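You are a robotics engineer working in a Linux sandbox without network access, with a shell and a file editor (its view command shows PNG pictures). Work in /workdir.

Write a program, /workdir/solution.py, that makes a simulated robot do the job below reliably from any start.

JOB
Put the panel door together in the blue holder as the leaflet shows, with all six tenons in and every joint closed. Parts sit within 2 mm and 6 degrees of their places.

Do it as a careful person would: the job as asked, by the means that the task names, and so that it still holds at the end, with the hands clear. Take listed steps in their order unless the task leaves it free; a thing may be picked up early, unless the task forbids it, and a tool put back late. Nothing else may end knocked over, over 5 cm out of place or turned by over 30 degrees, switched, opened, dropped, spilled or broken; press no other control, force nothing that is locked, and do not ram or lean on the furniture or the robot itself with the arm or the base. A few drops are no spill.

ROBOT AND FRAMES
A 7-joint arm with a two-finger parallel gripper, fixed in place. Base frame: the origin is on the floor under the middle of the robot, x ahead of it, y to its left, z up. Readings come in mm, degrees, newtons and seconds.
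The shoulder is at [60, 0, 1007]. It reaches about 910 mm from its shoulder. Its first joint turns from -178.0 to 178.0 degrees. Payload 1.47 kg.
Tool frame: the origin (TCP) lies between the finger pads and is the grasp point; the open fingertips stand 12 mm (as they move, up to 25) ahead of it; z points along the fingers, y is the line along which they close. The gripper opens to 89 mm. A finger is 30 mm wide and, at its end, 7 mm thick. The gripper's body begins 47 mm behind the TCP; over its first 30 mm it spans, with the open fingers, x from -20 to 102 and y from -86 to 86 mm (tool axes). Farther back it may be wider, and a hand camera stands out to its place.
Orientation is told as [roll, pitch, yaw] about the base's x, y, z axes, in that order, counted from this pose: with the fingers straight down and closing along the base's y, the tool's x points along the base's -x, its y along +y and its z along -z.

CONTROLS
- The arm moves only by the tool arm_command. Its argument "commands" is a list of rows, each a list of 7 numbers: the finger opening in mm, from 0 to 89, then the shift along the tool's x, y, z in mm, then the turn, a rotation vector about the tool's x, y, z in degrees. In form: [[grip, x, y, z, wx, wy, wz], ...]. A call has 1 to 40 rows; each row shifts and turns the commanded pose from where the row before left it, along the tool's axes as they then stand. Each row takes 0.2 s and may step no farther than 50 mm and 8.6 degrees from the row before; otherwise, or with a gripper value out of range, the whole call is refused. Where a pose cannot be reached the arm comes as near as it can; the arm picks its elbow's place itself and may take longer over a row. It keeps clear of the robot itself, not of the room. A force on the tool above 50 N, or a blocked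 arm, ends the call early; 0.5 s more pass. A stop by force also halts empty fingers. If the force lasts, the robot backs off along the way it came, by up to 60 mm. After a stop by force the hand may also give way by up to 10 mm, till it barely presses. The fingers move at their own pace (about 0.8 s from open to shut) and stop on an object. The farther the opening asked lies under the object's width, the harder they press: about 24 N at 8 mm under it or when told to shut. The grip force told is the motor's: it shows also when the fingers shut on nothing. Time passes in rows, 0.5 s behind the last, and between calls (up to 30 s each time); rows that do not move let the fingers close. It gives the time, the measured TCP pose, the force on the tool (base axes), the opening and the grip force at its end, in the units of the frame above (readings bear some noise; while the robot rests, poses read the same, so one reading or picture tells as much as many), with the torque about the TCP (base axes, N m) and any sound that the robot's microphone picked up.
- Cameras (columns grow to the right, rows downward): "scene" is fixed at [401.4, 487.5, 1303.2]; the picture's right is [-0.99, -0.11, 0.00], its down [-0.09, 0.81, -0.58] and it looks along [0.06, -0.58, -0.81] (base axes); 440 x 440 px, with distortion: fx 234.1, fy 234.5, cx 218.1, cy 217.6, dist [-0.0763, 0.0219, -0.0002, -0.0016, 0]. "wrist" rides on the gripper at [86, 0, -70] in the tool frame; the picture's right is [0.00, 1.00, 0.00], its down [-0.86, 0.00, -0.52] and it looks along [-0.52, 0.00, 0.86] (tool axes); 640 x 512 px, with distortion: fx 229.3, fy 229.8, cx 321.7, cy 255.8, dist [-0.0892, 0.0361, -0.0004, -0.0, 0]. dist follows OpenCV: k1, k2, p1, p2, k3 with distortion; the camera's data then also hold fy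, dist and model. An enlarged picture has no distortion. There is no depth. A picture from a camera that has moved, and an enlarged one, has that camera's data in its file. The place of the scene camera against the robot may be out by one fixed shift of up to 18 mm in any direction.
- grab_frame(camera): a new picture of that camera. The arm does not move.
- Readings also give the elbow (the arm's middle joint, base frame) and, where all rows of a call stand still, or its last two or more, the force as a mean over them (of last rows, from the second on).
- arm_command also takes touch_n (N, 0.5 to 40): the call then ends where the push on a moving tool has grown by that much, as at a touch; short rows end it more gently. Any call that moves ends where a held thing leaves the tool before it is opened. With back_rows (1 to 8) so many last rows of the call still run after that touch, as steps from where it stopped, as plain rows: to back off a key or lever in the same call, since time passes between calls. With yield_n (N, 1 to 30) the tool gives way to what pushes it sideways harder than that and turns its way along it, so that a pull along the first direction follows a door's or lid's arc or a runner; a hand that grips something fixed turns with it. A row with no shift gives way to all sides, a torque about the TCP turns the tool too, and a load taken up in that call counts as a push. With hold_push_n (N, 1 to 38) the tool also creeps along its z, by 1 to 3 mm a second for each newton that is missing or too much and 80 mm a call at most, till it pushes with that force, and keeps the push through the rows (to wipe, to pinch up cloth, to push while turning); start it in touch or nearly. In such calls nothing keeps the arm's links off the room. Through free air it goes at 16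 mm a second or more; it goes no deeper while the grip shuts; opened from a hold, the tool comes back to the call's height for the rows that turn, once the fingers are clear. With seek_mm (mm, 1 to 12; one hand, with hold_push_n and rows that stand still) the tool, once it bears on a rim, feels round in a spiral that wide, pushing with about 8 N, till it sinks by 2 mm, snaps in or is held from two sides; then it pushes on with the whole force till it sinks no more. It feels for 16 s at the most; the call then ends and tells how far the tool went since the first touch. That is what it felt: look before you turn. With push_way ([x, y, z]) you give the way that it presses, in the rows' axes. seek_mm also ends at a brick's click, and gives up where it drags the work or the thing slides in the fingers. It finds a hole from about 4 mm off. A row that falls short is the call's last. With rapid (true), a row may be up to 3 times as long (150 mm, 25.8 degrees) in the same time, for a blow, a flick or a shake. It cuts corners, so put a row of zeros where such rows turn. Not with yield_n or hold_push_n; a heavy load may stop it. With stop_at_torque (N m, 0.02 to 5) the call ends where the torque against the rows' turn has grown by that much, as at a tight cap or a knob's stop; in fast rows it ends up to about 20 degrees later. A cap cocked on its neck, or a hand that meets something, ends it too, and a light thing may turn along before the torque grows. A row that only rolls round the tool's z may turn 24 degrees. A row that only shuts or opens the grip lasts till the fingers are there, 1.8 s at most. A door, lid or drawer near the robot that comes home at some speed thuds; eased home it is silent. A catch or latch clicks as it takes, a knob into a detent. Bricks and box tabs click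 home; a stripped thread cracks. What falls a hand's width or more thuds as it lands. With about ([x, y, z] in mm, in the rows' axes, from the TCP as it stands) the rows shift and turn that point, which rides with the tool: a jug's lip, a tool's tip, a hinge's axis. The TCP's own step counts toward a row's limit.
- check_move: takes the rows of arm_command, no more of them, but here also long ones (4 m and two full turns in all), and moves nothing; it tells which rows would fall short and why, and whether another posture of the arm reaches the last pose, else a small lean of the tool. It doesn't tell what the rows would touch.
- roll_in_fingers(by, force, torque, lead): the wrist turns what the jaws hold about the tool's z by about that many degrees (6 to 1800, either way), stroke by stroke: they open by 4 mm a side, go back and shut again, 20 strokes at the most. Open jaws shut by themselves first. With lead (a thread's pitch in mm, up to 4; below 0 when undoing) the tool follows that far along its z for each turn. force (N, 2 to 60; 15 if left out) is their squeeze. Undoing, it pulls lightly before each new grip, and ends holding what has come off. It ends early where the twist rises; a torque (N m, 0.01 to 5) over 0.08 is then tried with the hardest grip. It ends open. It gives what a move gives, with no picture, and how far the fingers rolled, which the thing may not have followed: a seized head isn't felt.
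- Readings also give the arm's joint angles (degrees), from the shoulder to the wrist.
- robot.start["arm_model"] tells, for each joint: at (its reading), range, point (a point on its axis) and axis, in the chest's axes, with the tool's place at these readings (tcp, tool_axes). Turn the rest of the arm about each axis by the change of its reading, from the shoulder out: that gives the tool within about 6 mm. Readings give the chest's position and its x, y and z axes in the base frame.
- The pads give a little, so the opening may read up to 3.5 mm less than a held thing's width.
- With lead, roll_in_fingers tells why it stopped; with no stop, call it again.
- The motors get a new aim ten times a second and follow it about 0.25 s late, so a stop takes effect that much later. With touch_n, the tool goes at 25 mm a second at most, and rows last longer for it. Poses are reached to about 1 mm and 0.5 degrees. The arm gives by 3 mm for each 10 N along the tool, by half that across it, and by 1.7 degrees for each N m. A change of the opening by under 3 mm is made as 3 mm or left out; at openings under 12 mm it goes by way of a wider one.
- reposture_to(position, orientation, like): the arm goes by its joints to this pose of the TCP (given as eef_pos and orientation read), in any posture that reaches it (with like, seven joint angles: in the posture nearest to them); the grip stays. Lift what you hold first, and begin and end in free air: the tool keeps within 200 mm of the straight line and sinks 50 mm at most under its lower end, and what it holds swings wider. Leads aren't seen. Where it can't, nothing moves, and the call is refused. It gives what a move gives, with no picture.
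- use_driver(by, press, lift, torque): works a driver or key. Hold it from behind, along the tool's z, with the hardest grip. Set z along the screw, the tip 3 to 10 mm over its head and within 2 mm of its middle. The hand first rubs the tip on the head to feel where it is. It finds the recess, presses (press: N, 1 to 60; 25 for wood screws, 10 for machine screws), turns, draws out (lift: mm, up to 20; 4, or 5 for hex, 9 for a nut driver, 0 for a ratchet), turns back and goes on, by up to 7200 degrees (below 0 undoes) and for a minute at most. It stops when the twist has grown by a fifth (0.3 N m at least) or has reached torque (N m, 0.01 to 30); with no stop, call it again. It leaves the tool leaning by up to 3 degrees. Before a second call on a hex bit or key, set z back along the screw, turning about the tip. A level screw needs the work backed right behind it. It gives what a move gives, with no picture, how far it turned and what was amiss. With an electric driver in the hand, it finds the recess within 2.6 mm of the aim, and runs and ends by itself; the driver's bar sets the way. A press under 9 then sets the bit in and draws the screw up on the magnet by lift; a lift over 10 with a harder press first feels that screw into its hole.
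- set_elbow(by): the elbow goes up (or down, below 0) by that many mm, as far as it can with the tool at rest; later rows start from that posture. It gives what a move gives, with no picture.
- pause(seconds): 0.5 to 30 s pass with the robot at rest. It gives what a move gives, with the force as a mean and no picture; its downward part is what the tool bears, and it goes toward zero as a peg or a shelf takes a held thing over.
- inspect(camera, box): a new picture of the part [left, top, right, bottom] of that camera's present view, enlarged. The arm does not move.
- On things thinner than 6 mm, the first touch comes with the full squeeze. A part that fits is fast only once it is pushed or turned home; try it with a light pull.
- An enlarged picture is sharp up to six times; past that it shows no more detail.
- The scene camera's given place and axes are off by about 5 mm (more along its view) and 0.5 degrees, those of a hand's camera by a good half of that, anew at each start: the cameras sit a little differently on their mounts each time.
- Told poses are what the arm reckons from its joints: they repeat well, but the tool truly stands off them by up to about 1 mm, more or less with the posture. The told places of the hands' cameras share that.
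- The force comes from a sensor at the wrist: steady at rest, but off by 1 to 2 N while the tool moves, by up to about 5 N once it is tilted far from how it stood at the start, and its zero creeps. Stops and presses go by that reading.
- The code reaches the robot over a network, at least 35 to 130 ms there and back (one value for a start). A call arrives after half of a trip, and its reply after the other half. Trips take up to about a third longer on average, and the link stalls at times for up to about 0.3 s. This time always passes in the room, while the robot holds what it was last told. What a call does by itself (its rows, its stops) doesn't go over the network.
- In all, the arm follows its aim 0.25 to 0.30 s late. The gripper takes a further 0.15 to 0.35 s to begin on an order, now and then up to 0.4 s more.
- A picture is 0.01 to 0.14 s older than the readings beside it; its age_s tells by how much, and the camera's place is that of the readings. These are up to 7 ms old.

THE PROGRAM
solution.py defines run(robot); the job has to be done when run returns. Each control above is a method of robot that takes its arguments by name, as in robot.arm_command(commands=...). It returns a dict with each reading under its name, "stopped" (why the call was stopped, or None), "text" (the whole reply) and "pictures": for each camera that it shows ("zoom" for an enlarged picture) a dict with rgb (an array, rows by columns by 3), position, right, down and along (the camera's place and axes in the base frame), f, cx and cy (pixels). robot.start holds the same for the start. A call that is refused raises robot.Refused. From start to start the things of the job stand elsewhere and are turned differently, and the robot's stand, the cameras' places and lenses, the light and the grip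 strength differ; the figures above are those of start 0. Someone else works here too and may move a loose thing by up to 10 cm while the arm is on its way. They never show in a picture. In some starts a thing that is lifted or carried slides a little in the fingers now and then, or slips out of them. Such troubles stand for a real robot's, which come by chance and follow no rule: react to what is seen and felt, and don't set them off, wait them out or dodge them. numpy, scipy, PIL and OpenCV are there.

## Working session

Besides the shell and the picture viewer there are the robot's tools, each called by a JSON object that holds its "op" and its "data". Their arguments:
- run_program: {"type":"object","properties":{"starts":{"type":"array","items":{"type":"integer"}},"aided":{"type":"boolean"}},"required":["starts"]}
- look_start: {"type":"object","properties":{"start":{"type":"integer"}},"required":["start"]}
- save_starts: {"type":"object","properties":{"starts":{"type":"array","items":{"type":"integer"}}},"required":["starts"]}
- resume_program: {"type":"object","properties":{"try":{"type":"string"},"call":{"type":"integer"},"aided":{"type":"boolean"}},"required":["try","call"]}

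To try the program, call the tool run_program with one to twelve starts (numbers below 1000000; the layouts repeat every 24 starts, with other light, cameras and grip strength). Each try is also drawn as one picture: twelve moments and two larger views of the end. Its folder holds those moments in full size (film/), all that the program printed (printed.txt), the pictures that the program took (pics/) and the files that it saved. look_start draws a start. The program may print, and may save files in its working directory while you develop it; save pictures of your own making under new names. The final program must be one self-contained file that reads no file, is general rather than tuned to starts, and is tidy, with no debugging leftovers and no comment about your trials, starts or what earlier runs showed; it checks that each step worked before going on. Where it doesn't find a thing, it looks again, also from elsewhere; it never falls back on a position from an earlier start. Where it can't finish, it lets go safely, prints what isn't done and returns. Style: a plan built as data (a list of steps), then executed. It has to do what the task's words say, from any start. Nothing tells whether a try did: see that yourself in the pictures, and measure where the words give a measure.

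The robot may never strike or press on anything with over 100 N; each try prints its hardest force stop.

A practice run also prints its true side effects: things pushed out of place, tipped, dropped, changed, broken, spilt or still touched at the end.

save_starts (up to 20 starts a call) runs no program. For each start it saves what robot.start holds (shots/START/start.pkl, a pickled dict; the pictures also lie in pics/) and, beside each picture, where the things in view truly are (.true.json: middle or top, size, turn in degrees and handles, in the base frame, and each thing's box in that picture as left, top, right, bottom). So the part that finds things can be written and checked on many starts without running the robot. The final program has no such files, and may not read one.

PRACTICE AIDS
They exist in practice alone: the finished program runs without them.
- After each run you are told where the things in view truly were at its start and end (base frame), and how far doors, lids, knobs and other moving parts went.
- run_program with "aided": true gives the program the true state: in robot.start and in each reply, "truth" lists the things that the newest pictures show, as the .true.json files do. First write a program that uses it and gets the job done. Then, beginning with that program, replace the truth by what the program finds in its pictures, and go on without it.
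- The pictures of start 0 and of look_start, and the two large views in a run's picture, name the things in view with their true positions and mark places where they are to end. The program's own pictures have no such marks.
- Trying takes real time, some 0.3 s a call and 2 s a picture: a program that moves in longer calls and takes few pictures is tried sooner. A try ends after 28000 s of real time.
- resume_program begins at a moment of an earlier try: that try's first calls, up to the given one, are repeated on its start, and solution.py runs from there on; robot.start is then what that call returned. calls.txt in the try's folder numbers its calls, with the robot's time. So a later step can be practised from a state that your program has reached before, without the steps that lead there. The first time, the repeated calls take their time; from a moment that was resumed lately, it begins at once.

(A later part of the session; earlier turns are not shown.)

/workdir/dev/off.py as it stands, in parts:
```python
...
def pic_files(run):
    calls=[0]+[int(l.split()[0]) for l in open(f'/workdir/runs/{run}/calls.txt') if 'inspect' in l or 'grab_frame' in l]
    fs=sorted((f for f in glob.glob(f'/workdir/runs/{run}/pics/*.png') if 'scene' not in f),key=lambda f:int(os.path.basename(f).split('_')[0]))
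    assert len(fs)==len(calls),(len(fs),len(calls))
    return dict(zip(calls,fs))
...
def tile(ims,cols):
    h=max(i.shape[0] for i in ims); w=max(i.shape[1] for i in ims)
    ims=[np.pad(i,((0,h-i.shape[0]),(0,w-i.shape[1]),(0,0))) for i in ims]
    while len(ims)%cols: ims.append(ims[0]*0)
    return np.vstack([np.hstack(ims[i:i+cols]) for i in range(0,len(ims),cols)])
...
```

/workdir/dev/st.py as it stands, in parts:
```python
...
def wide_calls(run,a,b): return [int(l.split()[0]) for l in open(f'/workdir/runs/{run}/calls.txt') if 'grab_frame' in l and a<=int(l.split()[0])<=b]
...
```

```bash
cd /workdir/dev; export PYTHONPATH=.:$PYTHONPATH; cat > u3.py <<'E'
from st import *
g=lambda f:(255*(cv2.imread(f)/255.)**0.7).astype(np.uint8)
run='045_start1022'; F=pic_files(run); calls=[c for c in F if c>340]; print(calls)
ims=[g(F[c]) for c in wide_calls(run,330,369)[-9:][2:5]]
run='045_start1023'; F=pic_files(run); L=open(f'/workdir/runs/{run}/calls.txt').read().split('\n')[-32:]; print(' '.join(l.split()[0]+l.split()[-1][:4] for l in L if l))
ins=[int(l.split()[0]) for l in L if 'inspect' in l]; ims+=[g(F[c]) for c in ins[-3:]]
cv2.imwrite('/tmp/m.png',tile([cv2.resize(i,None,fx=0.9,fy=0.9) for i in ims],3))
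E
python u3.py
```

```text
[342, 344, 346, 348, 350, 352, 354, 356, 358, 360, 362, 364, 366, 368]
724arm_ 725insp 726arm_ 727insp 728arm_ 729insp 730arm_ 731insp 732arm_ 733insp 734arm_ 735insp 736arm_ 737insp 738arm_ 739insp 740arm_ 741insp 742arm_ 743insp 744arm_ 745insp 746grab 747arm_ 748insp 749arm_ 750arm_ 751arm_ 752arm_ 753arm_ 754arm_
```

View /tmp/m.png

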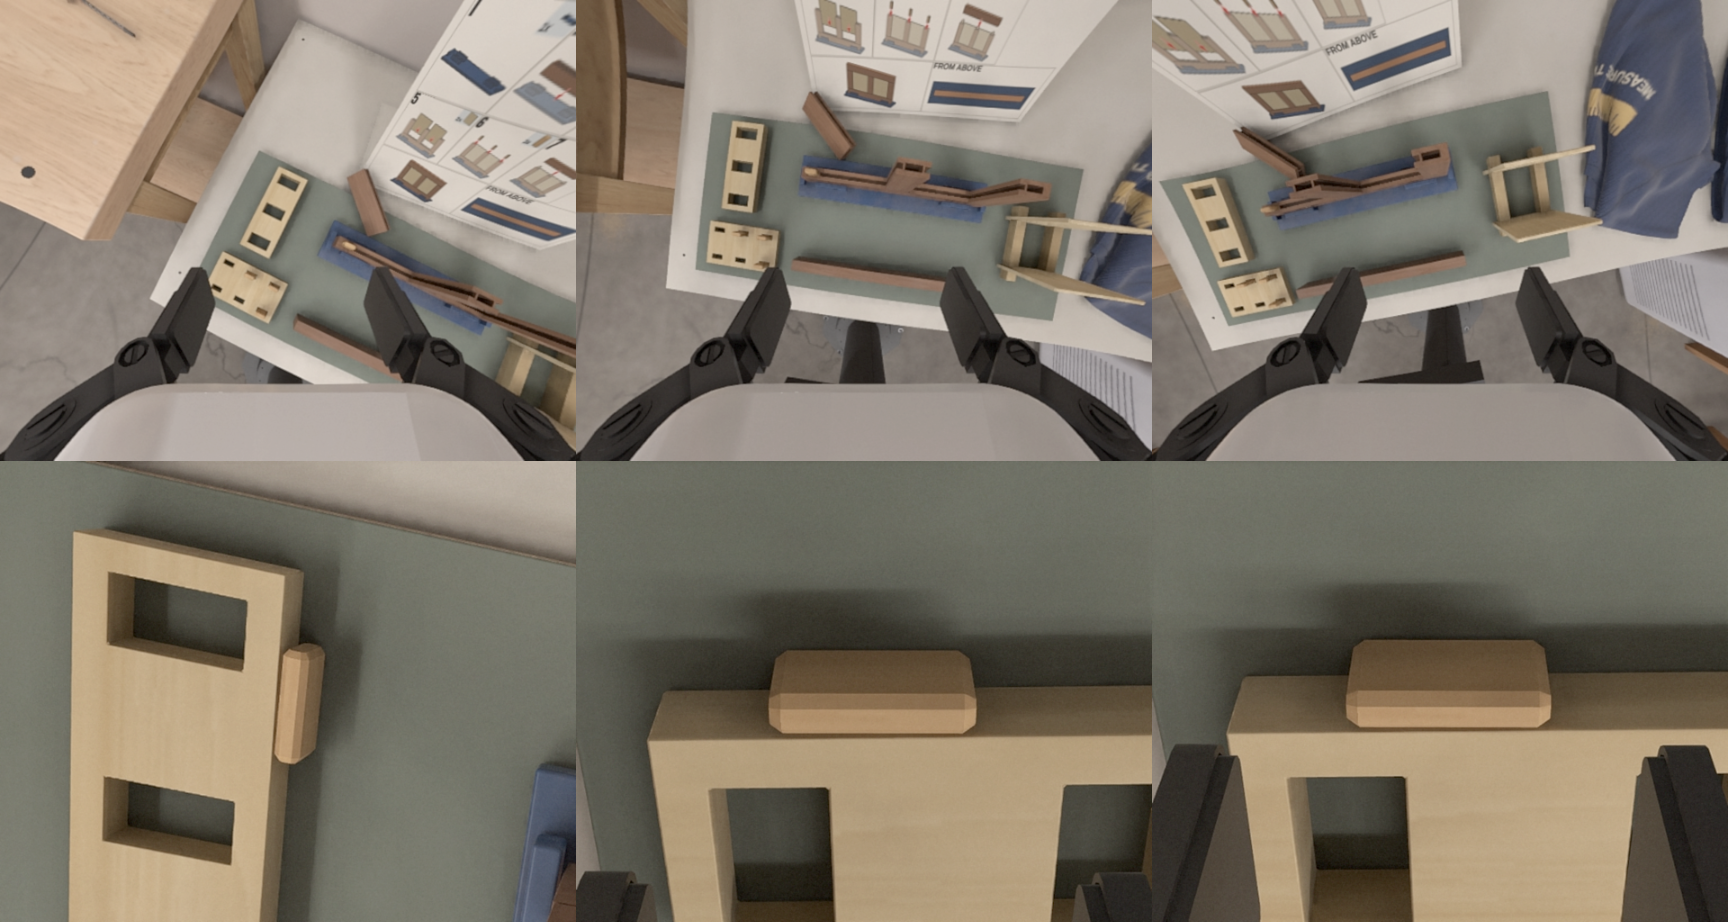

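```bash
cd /workdir; md5sum solution.py dev/final_045.py; cat dev/p8_job.py
```

```text
b0c1647578290bee66ff3ca5e2eb259f  solution.py
b0c1647578290bee66ff3ca5e2eb259f  dev/final_045.py
# ---------------------------------------------------------------- the plan

@dataclass(eq=False)
class Seat:
    """Where a part belongs in the holder's frame, how deep it slides in, and where it enters.

    A part with a drop is let go that far above its seat, which leaves room for a deeper grip.
    One that sticks higher than its slack is drawn out again, instead of being pressed home.
    On the way in it stops at some depths, is wiggled there if it bears, and may bear with a given push.
    The arm drifts aside as it bears; a part that is to be centred is brought back before it is let go.
    One that has play between fixed stops is first shifted by its sway, to feel where they are.
    """
    shape: Shape
    pose: np.ndarray
    depth: float
    mouths: list
    drop: float = 0.0
    slack: float = 9.5
    stops: tuple = (3.5, 7.5)
    wiggles: tuple = (1.0, 1.8, 2.6)
    push: float = 6.0
    centred: bool = True
    sway: float = 0.0


@dataclass
class Step:
    title: str
    seats: list


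JOINTS = (-JOINT_SPACING, 0, JOINT_SPACING)
PLAN = [
    Step("lower stile into the holder",
         [Seat(STILE, shift(0, 0, 20), 17.5, [(x, 0, 12) for x in (-150, 150)], slack=3.5, sway=2.5)]),
    Step("three tenons into the lower stile",
         [Seat(TENON, shift(x, 0, 39.5), 18.5, [(x, 0, 40)], 5, centred=False) for x in JOINTS]),
    Step("three rails onto the tenons, grooves inward",
         [Seat(END_RAIL if x else MIDDLE_RAIL, shift(x, 0, 102.5) @ spin(Z * 180 * (x > 0)), 17.5, [(x, 0, 48)])
          for x in JOINTS]),
    Step("two panels down the grooves",
         [Seat(PANEL, shift(x, 0, 102), 132, [(x + side, 0, 165) for side in (-70, 70)],
               slack=12, stops=(3, 6, 9, 13), wiggles=(), push=1.5) for x in (-75, 75)]),
    Step("three tenons into the rails",
         [Seat(TENON, shift(x, 0, 164.5), 18.5, [(x, 0, 165)], 6, centred=False) for x in JOINTS]),
    Step("upper stile onto the tenons",
         [Seat(STILE, shift(0, 0, 185) @ spin(X * 180), 17.5, [(x, 0, 172) for x in (-150, 150)])]),
]


# ---------------------------------------------------------------- doing the job

SEATING_TOLERANCE = 1.5
# Sideways shifts of the aim, along and through the door, for one attempt after another.
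PROBES = [(0, 0), (0, 0), (1.7, 0), (-1.7, 0), (0, 1.2), (0, -1.2),
          (1.7, 1.2), (-1.7, -1.2), (1.7, -1.2), (-1.7, 1.2), (3.4, 0), (-3.4, 0)]
SIDEWAYS_STIFFNESS = 6.0
MOST_SETBACKS, MOST_MOVES = 7, 90


class Joiner:
    """Carries out the plan, one part after another."""

    def __init__(self, robot):
        self.arm = Arm(robot)
        self.place = Workplace(self.arm)
        self.camera, self.planner = self.place.camera, self.place.planner
        self.held = self.grasp = self.grip = None
        self.closed_up = False
        self.troubles = (Setback, robot.Refused, ValueError, cv2.error)

    def open_seats(self, step):
        return [seat for seat in step.seats if all(part.seat is not seat for part in self.place.parts)]

    def loose(self):
        return [part for part in self.place.parts if part.seat is None]

    def fittings(self, part, seats, obstacles):
        """Yields for each seat the part's best transfer to it, or None."""
        transfer = self.planner.mover(part.shape, part.pose, obstacles)
        for seat in seats:
            goal = raised(self.place.holder @ seat.pose, seat.drop)
            yield transfer([goal], seat.depth + ENTRY - seat.drop) if seat.shape is part.shape else None

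    def free_spots(self, part, obstacles, tallest=np.inf):
        """Free places on the board for a part, each as the poses that it could take there; the best first."""
        shape, holder = part.shape, self.place.holder
        standing = Boxes(*(values[obstacles.corners()[:, 2].reshape(-1, 8).max(1) > holder[2, 3] - 5]
                           for values in (obstacles.poses, obstacles.halves)))
        if shape is PANEL:
            slots = [holder @ slot for slot in PANEL_SLOTS if not standing.contain(carry(holder @ slot, [Z]))[0]]
            yield slots
            yield [raised(slot, shape.half[0] - shape.half[2]) @ spin(Y * 90) for slot in slots]
            return
        # A stile that lies flat can only be turned over by standing it on its end, which comes last.
        for resting in sorted(shape.restings, key=lambda way: np.abs(way[2, :3]) @ shape.half > TRAVEL_HEIGHT):
            height = BOARD_TOP + np.abs(resting[2, :3]) @ shape.half
            if height > tallest / 2:
                continue
            poses = [holder @ shift(x, y, height) @ spin(Z * yaw) @ resting
                     for x in range(-360, 361, 40) for y in range(-200, 81, 20) for yaw in (0, 90)]
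            rooms = [shape.hull.at(pose).clearance(standing + part.hull, 45)
                     - np.linalg.norm(pose[:2, 3] - self.arm.kinematics.shoulder[:2]) / 100 for pose in poses]
            for index in np.argsort(rooms)[::-1][:12:2]:
                turned = [frame((spin(Z * turn) @ poses[index])[:3, :3], poses[index][:3, 3])
                          for turn in range(0, 360, 45)]
                yield [pose for pose in turned if shape.hull.at(pose).clearance(standing) > 8]

    def fits(self, part, seats, obstacles):
        return any(self.fittings(part, seats, obstacles))

    def parking(self, part, seats, obstacles, twice=False):
        """A transfer to a free spot from where the part can go to one of the seats, if any are given.

        With `twice`, it may have to be set down once more on its way there.
        """
        shape, move_to = part.shape, self.planner.mover(part.shape, part.pose, obstacles)
        for goals in self.free_spots(part, obstacles, np.inf if seats else TRAVEL_HEIGHT):
            while goals and (transfer := move_to(goals, LIFT)):
                parked = Part(shape, transfer.goal)
                if not seats or (self.parking if twice else self.fits)(parked, seats, obstacles):
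                    return transfer
                goals = [goal for goal in goals
                         if not any(np.allclose(goal @ turn, transfer.goal) for turn in shape.symmetries)]
        return None

    def scooping(self, part, obstacles):
        """A way to scoop up a lying panel and a free place to stand it in from straight above, or None."""
        for scoop in self.planner.scoops(part.shape, part.pose, obstacles):
            grasp = scoop.grasp
            goals = [goal @ turn for goals in self.free_spots(part, obstacles) for goal in goals
                     for turn in part.shape.symmetries if lean_of(goal @ turn @ grasp.tool) < 5]
            for goal in sorted(goals, key=lambda goal: abs(self.arm.kinematics.twist(goal @ grasp.tool))):
                if (self.planner.reaches(raised(goal @ grasp.tool, LIFT))
                        and self.planner.tightness(goal @ grasp.tool, grasp, obstacles, LIFT) < np.inf):
                    return scoop, goal
        return None

    def rescue(self, part, seats, obstacles):
        """What to do with a part that no plain grasp brings on, as a function to call; or None."""
        if scooping := self.scooping(part, obstacles):
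            return partial(self.scoop_up, part, *scooping)
        if transfer := self.parking(part, seats, obstacles, twice=True):
            return partial(self.park, part, transfer)
        for push in self.planner.pushes(part.shape, part.pose, obstacles, OVER_THE_TABLE.at(self.place.holder)):
            pushed = Part(part.shape, shift(push.way) @ part.pose)
            if self.scooping(pushed, obstacles) or self.planner.can_take(part.shape, pushed.pose, obstacles):
                return partial(self.push, part, push)
        return None

    def advance(self, seats):
        """Fits one part into one of the seats, or moves a part so that this becomes possible."""
        def urgency(pair):
            return len(self.planner.attempts(parts[pair[0]].pose)), -costs[pair]

        parts = [part for part in self.loose() if any(seat.shape is part.shape for seat in seats)]
        if not parts:
            raise Setback(f"no {seats[0].shape.name} is in sight")
        transfers = [list(self.fittings(part, seats, self.place.obstacles(part))) for part in parts]
        costs = np.array([[transfer.cost if transfer else np.inf for transfer in row] for row in transfers])
        # Awkward parts and awkward seats go first, while there is most room; spare parts that stand upright may wait.
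        spare = len(parts) > len(seats)
        fallen = [spare and abs(part.pose[2, 2]) < 0.9 for part in parts]
        for_parts = [(i, row.argmin()) for i, row in enumerate(costs)]
        for_seats = [(column.argmin(), j) for j, column in enumerate(costs.T) if np.isfinite(column).any()]
        urgent = [(i, j) for i, j in for_parts if fallen[i] or not spare] + for_seats
        for i, j in dict.fromkeys(sorted(urgent, key=urgency) + for_parts):
            part, obstacles = parts[i], self.place.obstacles(parts[i])
            if transfers[i][j]:
                return self.fit_part(part, transfers[i][j], seats[j])
            if transfer := self.parking(part, seats, obstacles):
                return self.park(part, transfer)
            if fallen[i] and (rescue := self.rescue(part, seats, obstacles)):
                return rescue()
        self.make_way(parts, seats)

    def make_way(self, parts, seats):
        """Gets one of the parts out of an awkward place, or moves a neighbour that hems it in."""
        def parks_neighbour(helps):
            for part, other in itertools.product(parts, self.loose()):
                if (other is not part and part.hull.clearance(other.hull, 150) < 150
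                        and helps(part, seats, self.place.obstacles(part, other))
                        and (transfer := self.parking(other, (), self.place.obstacles(other)))):
                    self.park(other, transfer)
                    return True
            return False

        if parks_neighbour(self.fits):
            return
        for part in parts:
            if rescue := self.rescue(part, seats, self.place.obstacles(part)):
                return rescue()
        if not parks_neighbour(self.rescue):
            self.place.parts = [part for part in self.place.parts if part not in parts]
            raise Setback(f"no {parts[0].shape.name} can be taken as it lies")

    def push(self, part, push):
        """Feels for the ground behind a part, or for its top, with the closed fingertips and shifts the part."""
        self.arm.opening = 0.0
        self.place.travel(raised(push.tool, LIFT))
        self.place.parts.remove(part)
        self.arm.move(raised(push.tool, -3), 3, touch_n=3)
        start, extra = raised(self.arm.aim, 0 if push.on_top else 1.5), unit(push.way) * 4
        end = shift(push.way + extra) @ start
        if push.on_top:
            self.arm.follow([start] * 4 + straight(start, end, 2), hold_push_n=5, push_way=(-start[2, :3]).tolist())
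            self.arm.aim = self.arm.tool
        else:
            self.arm.follow([start] * 2 + straight(start, end, 5), touch_n=10)
        self.arm.move(raised(shift(-extra) @ self.arm.aim, LIFT), 10)
        raise Setback(f"the {part.shape.name} had to be pushed to where it can be taken")

    def prepare(self, part, grasp):
        self.arm.opening = grasp.opening
        self.planner.tried.append((part.pose[:3, 3], part.pose @ grasp.tool))

    def fit_part(self, part, transfer, seat):
        self.prepare(part, transfer.grasp)
        goal = self.place.measure_seat(seat, transfer.tool) @ raised(transfer.goal, -seat.drop)
        self.pick(part, transfer.grasp)
        felt = self.insert(goal, seat, 12)
        seen = self.release(goal, (0.7, 0.7, 3, 0.7, 0.4, 0.7))[2, 3] - goal[2, 3]
        part.pose, part.seat = goal, seat
        if felt - seat.drop > SEATING_TOLERANCE or seen > 2 * SEATING_TOLERANCE:
            self.press_home(part)

    def park(self, part, transfer):
        self.prepare(part, transfer.grasp)
        self.pick(part, transfer.grasp)
        self.set_down(transfer.goal)
        if part.shape is STILE:
            self.place.tell_mortises(part)

    def scoop_up(self, part, scoop, goal):
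        """Pinches a lying panel at a free edge, swings it up, and stands it in its rack."""
        self.arm.opening = scoop.opening
        self.place.examine(part, scoop.path[0], scoop.grasp.contact)
        # The lower fingertip may brush the ground, so that it surely gets under the edge.
        before, pinch, *swing = raised(part.pose @ scoop.path, -1.5)
        self.place.parts.remove(part)
        self.arm.move(before, 10, touch_n=4)
        self.arm.move(pinch, 5, touch_n=10)
        self.arm.set_fingers(0)
        part.pose = goal
        self.take(part, scoop.grasp, inverse(scoop.grasp.tool), swing + [raised(swing[-1], LIFT)])
        self.measure_grip(knocked=True)
        self.set_down(goal)

    def set_down(self, goal):
        part, pose = self.held, inverse(self.place.holder) @ goal
        depth = 22 if part.shape is PANEL else 13
        self.insert(goal, Seat(part.shape, pose, depth, [pose[:3, 3]], slack=np.inf, centred=False), 4)
        part.pose = levelled(self.release(goal, leeway(part.shape, 1.5)))

    def pick(self, part, grasp):
        self.place.examine(part, grasp.tool, grasp.contact)
        tool = part.pose @ grasp.tool
        self.place.parts.remove(part)
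        self.arm.move(backed(tool, STAND_OFF - 8))
        self.arm.move(tool, 10, touch_n=5)
        if distance(self.arm.tool, tool)[0] < 3:
            self.arm.set_fingers(0)
        if abs(self.arm.gap - grasp.width) > 3:
            self.let_go(grasp.opening)
            raise Setback(f"the {part.shape.name} was missed")
        # The pads centre the part and square it; along them it stays as it stood.
        slide = difference(self.arm.tool, tool) * (1, 0, 1, 0, 1, 0)
        bottom = part.hull.corners()[:, 2].min()
        leaning = [other.hull.corners()[:, 2].max() for other in self.loose() if part.hull.clearance(other.hull) < 1.5]
        top = self.planner.within_reach(raised(self.arm.aim, max(leaning, default=bottom) - bottom + LIFT))
        self.take(part, grasp, nudge(slide) @ inverse(grasp.tool), straight(self.arm.aim, top, 10))

    def take(self, part, grasp, grip, lift):
        """Notes how a part sits in the closed fingers, and lifts it."""
        self.held, self.grasp, self.grip = part, grasp, grip
        self.place.load = part.shape.hull.at(grip)
        self.arm.follow(lift, touch_n=15)
        self.check_grip()

    def check_grip(self):
        if self.arm.gap < self.grasp.width - 3:
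            name = self.held.shape.name
            self.held, self.place.load = None, Boxes()
            raise Setback(f"the {name} slipped out of the fingers")

    def fit_held(self, pose, knocked):
        """Fits the held part in new views, beginning near the pose that it is thought to have."""
        def fits(guesses):
            starts = [axes @ nudge((aside, 0, 0, 0, turn, 0)) @ inverse(axes) @ pose for aside, _, turn, *_ in guesses]
            return [(fit_edges(shape, raised(start, -down), views, spread, screens, axes), doubt)
                    for start, (_, down, _, spread, doubt) in zip(starts, guesses)]

        def best(choices):
            return max(choices, key=lambda choice: choice[0].merit - choice[1])[0]

        shape, closing, screens = self.held.shape, self.arm.tool[:3, 1], self.place.screens()
        contact = carry(pose, self.grasp.contact)
        views = [self.camera.zoom(np.r_[[contact], np.clip(
            shape.hull.at(pose).corners(), contact - (70, 70, 140), contact + 70)])]
        if shape is PANEL:
            corners = carry(pose, CORNERS[CORNERS[:, 1] > 0] * shape.half * (1, 0, 1))
            views += [self.camera.zoom(around(corner, 5))
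                      for corner in corners[views[0].sees(corners, shape.hull.grown(-2).at(pose) + screens)]]
        level = unit(np.cross(closing, Z))
        axes = frame(np.c_[level, closing, np.cross(level, closing)], contact)
        choices = fits([(0, 0, 0, (0.5, 0.5, 2.5, 0.4, 0.2, 0.3), 0), (0, 12, 0, (0.5, 0.5, 4, 0.4, 0.2, 0.3), 0.1)])
        # A panel is seen edge-on, which hardly tells a small turn from a slide.
        turned = knocked or shape is not PANEL
        if turned:
            choices += fits([(0, 0, 0, (3, 0.5, 3, 0.4, 3, 0.3), 0.03 if knocked else 0.08)])
        if best(choices).merit < 1:
            choices += fits([(aside, down, turn, (4, 0.5, 4, 0.4, 3 if turned else 0.3, 0.3), 0.2)
                             for aside in (0, 14, -14) for down in (0, 11, 22, 33)
                             for turn in ((0, 11, -11) if turned else (0,))])
        return best(choices)

    def measure_grip(self, knocked):
        """Finds how the part sits in the fingers: it may have slid, or have been turned."""
        for _ in range(2):
            self.check_grip()
            pose = self.arm.tool @ self.grip
            fit = self.fit_held(pose, knocked)
            if fit.support > 0.5:
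                self.grip = inverse(self.arm.tool) @ fit.pose
                self.place.load = self.held.shape.hull.at(self.grip)
            if distance(pose, fit.pose)[0] < 8:
                break

    def above(self, goal):
        return (self.arm.tool @ self.grip - goal)[2, 3]

    def lower(self, height, force):
        """Lowers the held part by that much, unless it bears before; tells whether it got there."""
        end = raised(self.arm.aim, -height)
        arrived = self.arm.follow(straight(self.arm.aim, end, 3) + [end] * 2, touch_n=force)
        self.check_grip()
        return arrived

    def wiggle(self, radius):
        """Moves the held part once round a level circle."""
        middle = self.arm.aim
        self.arm.follow([shift(carry(spin(Z * turn), X * radius)) @ middle for turn in range(0, 361, 30)]
                        + [middle] * 3)

    def enters(self, goal, seat):
        """Works the part's end into the mouth in short steps; tells whether it went in."""
        def caught(firmly):
            push, twist = (self.arm.force - force)[2], (self.arm.torque - torque) @ self.arm.tool[:3, 1]
            # A part that is caught at one end would swing in the fingers long before it pushes hard.
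            return push > firmly or (push > 1.5 and abs(twist) > 0.1)

        force, torque = self.arm.force, self.arm.torque
        for inside in seat.stops:
            if not self.lower(self.above(goal) - seat.depth + inside, 10):
                return False
            for radius in seat.wiggles:
                if caught(2.5):
                    self.wiggle(radius)
            if caught(seat.push):
                return False
            aside = (self.arm.force - force) * (1, 1, 0)
            if np.linalg.norm(aside) > 3:
                self.arm.follow([shift(aside / SIDEWAYS_STIFFNESS) @ self.arm.aim] * 3)
        return True

    def centre(self, tool, sway, mouths):
        """Brings the hand to a pose, or else midway between the stops that the held part meets within the sway."""
        ways = [side * way for way in self.place.holder[:3, :2].T for side in (1, -1)] if sway else []
        middle = np.zeros(3)
        for way in ways:
            self.arm.follow([shift(way * sway) @ tool] * 3)
            middle += way * (way @ (self.arm.tool - tool)[:3, 3]) / 2
        self.arm.settle_at(shift(middle) @ tool, mouths)

    def insert(self, goal, seat, force):
        """Slides the held part in, feeling about if it meets the rim; returns how far it stays above its goal."""
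        def over(pose, height):
            return raised(pose, seat.depth + height) @ inverse(self.grip)

        mouths = carry(self.place.holder, seat.mouths)
        self.place.travel(self.planner.within_reach(over(goal, HOVER)))
        for attempt, probe in enumerate(PROBES):
            self.measure_grip(knocked=attempt > 0)
            aim = shift(self.place.holder[:3, :2] @ probe) @ goal
            if self.arm.settle_at(over(aim, 3), mouths) and self.enters(goal, seat):
                self.lower(self.above(goal) - (seat.drop or -2 - force / 2), force)
                if (height := self.above(goal)) < seat.slack:
                    if seat.centred:
                        self.centre(over(aim, height - seat.depth), seat.sway, mouths)
                    return height
            self.arm.follow(straight(self.arm.aim, over(aim, ENTRY), 10)
                            + [self.planner.within_reach(over(aim, HOVER / 2))] * 2)
            self.arm.resync()
        raise Setback(f"the {self.held.shape.name} does not go in")

    def let_go(self, opening):
        self.arm.set_fingers(opening)
        self.held, self.place.load = None, Boxes()
        self.arm.move(backed(self.arm.aim), 15)

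    def release(self, goal, spread):
        """Lets go of the part and checks that it stays; returns its pose as seen."""
        part = self.held
        self.let_go(self.grasp.opening)
        view = self.camera.zoom(around(carry(goal, self.grasp.contact), min(part.shape.half.max() + 10, 65)))
        fit = fit_edges(part.shape, goal, [view], spread, self.place.screens().grown(-0.3))
        if fit.support < 0.55:
            raise Setback(f"the {part.shape.name} did not stay in place")
        self.place.parts.append(part)
        return fit.pose

    def press_home(self, part):
        """Presses a part down with the closed fingertips, and feels whether it is in its seat."""
        self.arm.opening = 0.0
        spots = [(x, 0, 0) for x in JOINTS] if part.shape is STILE else [(0, 0, 0)]
        along = self.place.holder[:3, 0]
        for spot in self.place.nearest_first(carry(part.pose, spots) + Z * part.shape.half[2]):
            tools = [touching(spot, heading(along) + side, along[:2] * lean)
                     for lean in range(0, 31, 10) for side in (0, 180)]
            tool = next((tool for tool in tools if self.planner.reaches(raised(tool, 25))), tools[-1])
            self.place.travel(raised(tool, 25))
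            self.arm.move(raised(tool, -14), 3, touch_n=20)
            above = (self.arm.tool - tool)[2, 3]
            self.arm.move(raised(tool, 25 + max(0, above)), 15)
            if above > 2 * SEATING_TOLERANCE:
                part.pose, part.seat = raised(part.pose, above), None
                raise Setback(f"the {part.shape.name} does not go home")

    def free_hand(self):
        """Puts a part that is still held back where it came from, or else straight down."""
        try:
            self.arm.rest()
            self.check_grip()
            part = self.held
            self.set_down(part.pose)
            self.place.parts.remove(part)
        except self.troubles as setback:
            print(f"Setback: {setback}.")
            if self.held:
                self.arm.move(raised(self.arm.aim, -300), 5, touch_n=4)
                self.let_go(self.grasp.opening)

    def next_seats(self):
        """The open seats of the first step that is not done."""
        return next(filter(None, map(self.open_seats, PLAN)), [])

    def take_stock(self):
        """Looks over the table; a part that turns out to be in an open seat counts as fitted."""
        seats = self.next_seats() if self.place.holder is not None else []
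        self.place.take_stock([(seat.shape, [seat.pose]) for seat in seats])
        for seat, part in itertools.product(seats, self.loose()):
            for turn in part.shape.symmetries if part.shape is seat.shape else ():
                goal = self.place.holder @ seat.pose @ turn
                if np.all(np.less(distance(goal, part.pose), (2.5, 4))):
                    part.pose, part.seat = goal, seat

    def close_up(self):
        """Presses the joints shut and looks the door over."""
        self.press_home(next(part for part in self.place.parts if part.seat is PLAN[-1].seats[0]))
        self.closed_up = True
        if self.place.forget_moved(self.place.parts, self.place.wide_views(STATIONS[1:4])):
            raise Setback("a part has left the door")

    def work(self):
        """Does the steps in their order, taking stock anew after each setback; returns what is not done."""
        setbacks, stale = Counter(), True
        for _ in range(MOST_MOVES):
            if self.closed_up and not self.next_seats():
                break
            try:
                if stale:
                    self.take_stock()
                stale = False
                if self.next_seats():
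                    self.advance(self.next_seats())
                else:
                    self.close_up()
            except self.troubles as setback:
                print(f"Setback: {setback}.")
                if self.held:
                    self.free_hand()
                stale, fitted = True, [part for part in self.place.parts if part.seat]
                setbacks[len(fitted)] += 1
                if setbacks[len(fitted)] > MOST_SETBACKS:
                    break
                if setbacks[len(fitted)] % 3 == 0:
                    # What is believed about the loose parts may be wrong, so they are all sought anew.
                    self.place.parts = fitted
        self.arm.move(self.planner.within_reach(raised(self.arm.aim, 40)), touch_n=10)
        return [step.title for step in PLAN if self.open_seats(step)] + ["closing the joints"] * (not self.closed_up)


def run(robot):
    undone = Joiner(robot).work()
    for title in undone:
        print(f"Not done: {title}.")
    if not undone:
        print("The door is put together.")
```

```bash
cd /workdir; cat dev/p6_plan.py
```

```text
# ---------------------------------------------------------------- planning grasps and routes

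# In the holder's frame: the table, and the room beyond its end that the hand keeps out of.
FURNITURE = Boxes.spanning((-460, 1500, -280, 700, -80, TABLE_TOP), (-1500, -515, -190, 700, -80, 135))
OVER_THE_TABLE = Boxes.spanning((-420, 520, -250, 330, TABLE_TOP, 300))
# Where the fingertips may come on each kind of part; the least area for a firm grip, and one that makes it sure.
HOLDS = {
    STILE: ([X * x for x in (0, 25, -25, 50, -50)], 250, 800),
    END_RAIL: ([Z * z for z in (46, -46, 34, -34, 20, -20)], 200, 850),
    MIDDLE_RAIL: ([Z * z for z in (46, -46, 34, -34, 20, -20)], 200, 850),
    PANEL: ([np.array([x, 0, z]) for x in (0, 30, -30) for z in (46, -46, 60, -60)], 250, 850),
    TENON: ([np.array([x, 0, z]) for x in (0, 4, -4) for z in (9, -9, 5, -5)], 140, 340),
}
# A tenon that lies flat can only be pinched with the fingertips' corners, at these places.
PINCHES = {TENON: [np.array([0, y, z]) for y in (3, -3) for z in (10, -10)]}
PAD = np.array([(x, 0, -z) for x in np.arange(-14, 15, 2) for z in np.arange(3, 37, 2)], float)
# To drag a part, the tool leans by so much, and the fingertips' middle stands so far ahead of the spot.
DRAG_STANCES = [(0, 0), (0, 11), (0, 14), (0, 17), (25, 0), (40, 0), (45, 0), (50, 0), (55, 0)]
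FINGER_ROOM = 11.0
STAND_OFF = 55.0
LIFT = 35.0
# A part enters its seat from this far above; it may have slid in the fingers, so it is looked at higher up.
ENTRY, HOVER = 8.0, 40.0


def raised(poses, height):
    return shift(Z * height) @ poses


def backed(tools, length=STAND_OFF):
    return tools @ shift(-Z * length)


@dataclass
class Grasp:
    """The tool's pose and the middle of the contact, both in the part's frame."""
    tool: np.ndarray
    contact: np.ndarray
    width: float
    firm: bool
    cost: float

    @property
    def opening(self):
        return self.width + FINGER_ROOM


@cache
def grasps_of(shape):
    holds, firm_area, sure_area = HOLDS[shape]
    thin, _, long = np.argsort(shape.half)
    grasps = []
    for axis, side, turn in itertools.product(np.flatnonzero(shape.half < 25), (1, -1), range(0, 360, 15)):
        width, closing = 2 * shape.half[axis], np.eye(3)[axis] * side
        approach = carry(spin(closing * turn), np.eye(3)[thin if axis == long else long])
        axes = np.c_[np.cross(closing, approach), closing, approach]
        tips = [(hold + approach * bite, firm_area) for hold in holds for bite in (-9, -6, -3, 0, 3, 6, 10, 14)]
        tips += [(pinch + axes[:, 0] * corner, 10) for pinch in PINCHES.get(shape, ()) for corner in (0, 15, -15)]
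        for tip, least_area in {(tuple(tip * (closing == 0)), area) for tip, area in tips}:
            pad = carry(frame(axes, tip), PAD)
            pad = pad[shape.hull.contain(pad)]
            area, tool = 4 * len(pad), backed(frame(axes, tip), fingertip(width))
            if area > least_area and (HAND_BODY + HAND_CAMERA).at(tool).clearance(shape.hull) > 6:
                cost = 3 * max(0, 1 - area / sure_area) + 0.1 * area / sure_area + 0.8 * (axis != thin)
                # How a panel is turned in the fingers shows only if the camera sees down its side.
                if shape is PANEL:
                    cost += 0.12 * np.clip(shape.half[0] + 6 - abs(carry(tool, CAMERA_PLACE)[0]), 0, 12)
                grasps.append(Grasp(tool, pad.mean(0), width, area > firm_area and axis != long, cost))
    return grasps


def tools_of(grasps, pose):
    return pose @ np.reshape([grasp.tool for grasp in grasps], (-1, 4, 4))


@dataclass
class Scoop:
    """A grasp of a lying part that begins askew, with one fingertip under an edge.

    The path holds the tool's poses in the part's frame as it lies: before the edge, at the edge,
    and then swinging the part up about its far edge until it lies flat between the pads.
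    """
    grasp: Grasp
    opening: float
    path: np.ndarray


@cache
def scoops_of(shape):
    """The ways to scoop up a flat part, those with the deepest bite first."""
    scoops, width = [], 2 * shape.half[1]
    for bite, skew, aside, inward, up, side in itertools.product(
            (22, 16, 11, 7, 4.5), range(10, 56, 5), (0, 25, -25), (Z, -Z, X, -X), (Y, -Y), (1, -1)):
        along = np.cross(up, inward)
        near, far = (inward * shape.half * end - up * width / 2 + along * aside for end in (-1, 1))
        axes = np.c_[along * side, up * side, inward]
        tool = backed(frame(axes, near + inward * bite + up * width / 2), fingertip(width))
        opening = (width + 6.5 + bite * np.sin(np.radians(skew))) / np.cos(np.radians(skew))
        pinch = shift(near) @ spin(along * skew) @ shift(up * (opening - width) / 2 - near) @ tool
        swing = [shift(far - near + carry(spin(along * turn), near - far)) @ pinch
                 for turn in np.linspace(0, skew, 6)[1:]]
        path = [shift(inward * -(bite + 8)) @ pinch, shift(inward * 4) @ pinch, *swing]
        scoops.append(Scoop(Grasp(tool, near + inward * bite / 2 + up * width / 2, width, True, 0), opening,
                            np.array(path)))
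    return scoops


def touching(spot, yaw, lean):
    """The tool's pose in which the lowest edge of the closed fingertips rests on a spot."""
    tool = tool_pose(spot, yaw, lean)
    ends = carry(tool, [(x, y, fingertip(0)) for x, y in oblong(-15, 15, -7, 7)])
    return shift(spot - ends[ends[:, 2] < ends[:, 2].min() + 0.5].mean(0)) @ tool


@dataclass
class Push:
    """Where the closed fingertips are set, behind a part or on top of it, and the way that they then go."""
    tool: np.ndarray
    way: np.ndarray
    on_top: bool


@dataclass
class Transfer:
    """A way to bring a part to a goal: the grasp, and the part's pose at the goal."""
    grasp: Grasp
    goal: np.ndarray
    cost: float

    @property
    def tool(self):
        return self.goal @ self.grasp.tool


class Planner:
    """Finds poses and paths that the arm can reach and that keep clear of given obstacles."""

    def __init__(self, kinematics):
        self.kinematics = kinematics
        self.tried = []

    def reaches(self, tools, reserve=RESERVE):
        return (self.kinematics.overreach(tools, reserve) == 0) & (np.abs(self.kinematics.twist(tools)) < 135)

    def room(self, tool, carried, obstacles):
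        """The clearance of the arm's end, with the boxes that ride on the tool."""
        return (carried.at(tool) + self.kinematics.forearm(tool)).clearance(obstacles)

    def posture_costs(self, shape, grasps, pose, rise=LIFT, reserve=LEAST_RESERVE):
        """For each grasp, how awkward it is to hold a part so; infinite beyond the arm's reach or under the part."""
        floor, tools = shape.hull.at(pose).corners()[:, 2].min(), tools_of(grasps, pose)
        levers = np.linalg.norm(np.reshape([grasp.contact for grasp in grasps], (-1, 3)) @ pose[:2, :3].T, axis=1)
        costs = ((lean_of(tools) / 35) ** 2 + levers * shape.half.prod() / 1e6
                 + np.abs(self.kinematics.twist(tools)) / 600)
        stops = np.array([tools, raised(tools, rise), backed(tools)])
        costs += np.abs(self.kinematics.overreach(stops)).max(0)
        within = self.reaches(stops, reserve).all(0)
        tips = tools[:, 2, 3] + tools[:, 2, 2] * 24 - np.abs(tools[:, 2, 0]) * 15
        return np.where(within & (lean_of(tools) < 62) & (tips > floor), costs, np.inf)

    def grasps_in_reach(self, shape, pose):
        grasps = grasps_of(shape)
        return list(itertools.compress(grasps, np.isfinite(self.posture_costs(shape, grasps, pose))))

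    def attempts(self, pose):
        """The tool's poses in which a part has been gone for before, though it is still there."""
        return [tool for place, tool in self.tried if np.linalg.norm(place - pose[:3, 3]) < 5]

    def tightness(self, tool, grasp, obstacles, rise):
        """The cost of little room for the hand at a grasp, on coming and on leaving."""
        opened, closed = hand_boxes(grasp.opening), hand_boxes(grasp.width)
        room = np.inf
        for stop, hand in [(tool, opened + closed), (backed(tool, STAND_OFF / 2), opened), (backed(tool), opened),
                           (raised(tool, rise / 2), closed), (raised(tool, rise), closed)]:
            room = min(room, self.room(stop, hand, obstacles))
            if room < (1.5 if grasp.firm else 0.5):
                return np.inf
        return 0.3 * max(0, 7 - room)

    def mover(self, shape, pose, obstacles):
        """A function that gives a part's best transfer to one of some goals, entered from `rise` above; or None."""
        @cache
        def cramped(index):
            return self.tightness(tools[index], grasps[index], obstacles, LIFT)

        def transfer(goals, rise):
            goals = [goal @ turn for goal in goals for turn in shape.symmetries]
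            costs = taking + np.array([self.posture_costs(shape, grasps, goal, rise, RESERVE) for goal in goals])
            best = Transfer(None, None, np.inf)
            for i, j in zip(*np.unravel_index(np.argsort(costs, axis=None), costs.shape)):
                if costs[i, j] >= best.cost - 0.05:
                    break
                cost = costs[i, j] + cramped(j)
                if cost < best.cost:
                    cost += self.tightness(goals[i] @ grasps[j].tool, grasps[j], obstacles, rise)
                if cost < best.cost:
                    best = Transfer(grasps[j], goals[i], cost)
            return best if best.grasp else None

        grasps = self.grasps_in_reach(shape, pose)
        tools = tools_of(grasps, pose)
        failures = sum(np.abs((tools - tool) * (50, 50, 50, 1)).max((1, 2)) < 15 for tool in self.attempts(pose))
        taking = (np.array([grasp.cost + 2 * (not grasp.firm) for grasp in grasps])
                  + self.posture_costs(shape, grasps, pose) / 2 + failures)
        return transfer

    def scoops(self, shape, pose, obstacles):
        """Yields the ways in which a lying panel can be scooped up, the best first."""
        scoops = scoops_of(shape) if shape is PANEL else []
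        paths = pose @ np.array([[backed(scoop.path[0]), *scoop.path, raised(scoop.path[-1], 0)]
                                 for scoop in scoops]).reshape(-1, 9, 4, 4)
        paths[:, -1] = raised(paths[:, -1], LIFT)
        for index in np.flatnonzero(self.reaches(paths).all(1) & (lean_of(paths[:, 0]) < 62)):
            hand = hand_boxes(scoops[index].opening)
            if all(self.room(stop, hand, obstacles) > 0.2 for stop in paths[index, [2, 1, 0, 3, 5, 7, 8]]):
                yield scoops[index]

    def can_take(self, shape, pose, obstacles):
        """Whether several grasps have room on a part; where few are within reach, one will do."""
        grasps = self.grasps_in_reach(shape, pose)
        every = 3 if len(grasps) > 60 else 1
        return sum(self.tightness(pose @ grasp.tool, grasp, obstacles, LIFT) < np.inf
                   for grasp in grasps[::every]) >= every

    def fingertips_behind(self, hull, way):
        """Yields poses of the closed fingertips close behind a part's middle, the lowest and plainest first."""
        hand, middle = hand_boxes(0), hull.poses[0, :3, 3]
        heights = np.arange(hull.corners()[:, 2].min() + 2, middle[2] + 5, 10)[:2]
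        for height, lean, twist in itertools.product(heights, (0, 20, -20, 35, -35, 45, -45), (90, -90, 0, 180)):
            tool = touching(np.r_[middle[:2], height], heading(way) + twist, np.cross(Z, way)[:2] * lean)
            tools = (shift(-way * back) @ tool for back in itertools.count(10, 3))
            yield next(tool for tool in tools if hand.at(tool).clearance(hull) > 2)

    def fingertips_on(self, hull, way):
        """Yields poses of the closed fingertips on a part's top, the most upright and central first."""
        pose, half, across = hull.poses[0], hull.halves[0], np.cross(Z, way)
        inner = np.maximum(half - 7 * (np.arange(3) != np.abs(pose[2, :3]).argmax()), 0)
        for (lean, overhang), ahead, aside in itertools.product(DRAG_STANCES, (0, 100), (0, 35, -35)):
            spot = np.clip((way * ahead + across * aside + Z * 200) @ pose[:3, :3], -inner, inner)
            yield touching(carry(pose, spot) + way * overhang, heading(way), across[:2] * lean)

    def pushes(self, shape, pose, obstacles, table):
        """Yields the ways to shift a part with the fingertips: pushes from behind, then drags; the shortest first."""
        hand, body, hull = hand_boxes(0), shape.hull.grown(-2), shape.hull.at(pose)
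        for on_top, length, turn in itertools.product(
                (False, True), (20, 35, 60, 90, 130, 180, 240, 310, 390), range(0, 360, 30)):
            # A tall part that is dragged tips over instead, and has to be brought well past its balance.
            if on_top and not 0.4 * np.ptp(hull.corners()[:, 2]) < length < 150:
                continue
            way = carry(spin(Z * (heading(pose[:3, np.argmin(np.abs(pose[2, :3]))]) + turn)), X)
            stops = np.array([shift(way * along) for along in np.linspace(0, length, length // 10 + 1)])
            track = stops[1:] @ pose
            if not table.contain(track[:, :3, 3])[-1] or body.at(*track).clearance(obstacles) < 0:
                continue
            for tool in (self.fingertips_on if on_top else self.fingertips_behind)(hull, way):
                path = np.array([raised(tool, LIFT), *stops @ tool, raised(stops[-1] @ tool, LIFT)])
                if (self.reaches(path, LEAST_RESERVE).all()
                        and all(self.room(stop, hand, obstacles) > 0.5 for stop in path)):
                    yield Push(tool, way * length, on_top)
                    break

    def within_reach(self, pose):
        """The pose, brought towards the robot or away from it until the arm can take it."""
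        inward = unit((self.kinematics.shoulder - pose[:3, 3]) * (1, 1, 0))
        too_far = self.kinematics.overreach(pose) > 0
        for _ in range(60):
            if self.kinematics.overreach(pose) == 0:
                break
            pose = shift(inward * (6 if too_far else -6)) @ pose
        return pose

    def route(self, start, end, carried, obstacles, least_height):
        """The lowest path from one pose to another that keeps well clear, or None."""
        def clear(poses, margin):
            return all(self.room(pose, carried, obstacles) >= margin for pose in poses)

        rooms = np.array([self.room(pose, carried, obstacles) for pose in (start, end)])
        for (margin, snug), rise in itertools.product(((24, 6), (24, 2.5), (10, 2.5), (8, 0.5)), range(0, 330, 20)):
            leaving, coming = np.minimum(rooms - 0.5, snug)
            height = max(min(start[2, 3], end[2, 3]), least_height) + rise
            first, last = (self.within_reach(raised(pose, max(0, height - pose[2, 3]))) for pose in (start, end))
            if not clear([first, last], margin):
                continue
            across = [self.within_reach(pose) for pose in self.kinematics.sweep(first, last)]
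            finely = [pose for pair in zip([first] + across, across) for pose in straight(*pair, 18)]
            if (clear(straight(start, first, 10), leaving) and clear(straight(last, end, 10), coming)
                    and clear(finely, margin)):
                return straight(start, first) + across + straight(last, end)
        return None
```

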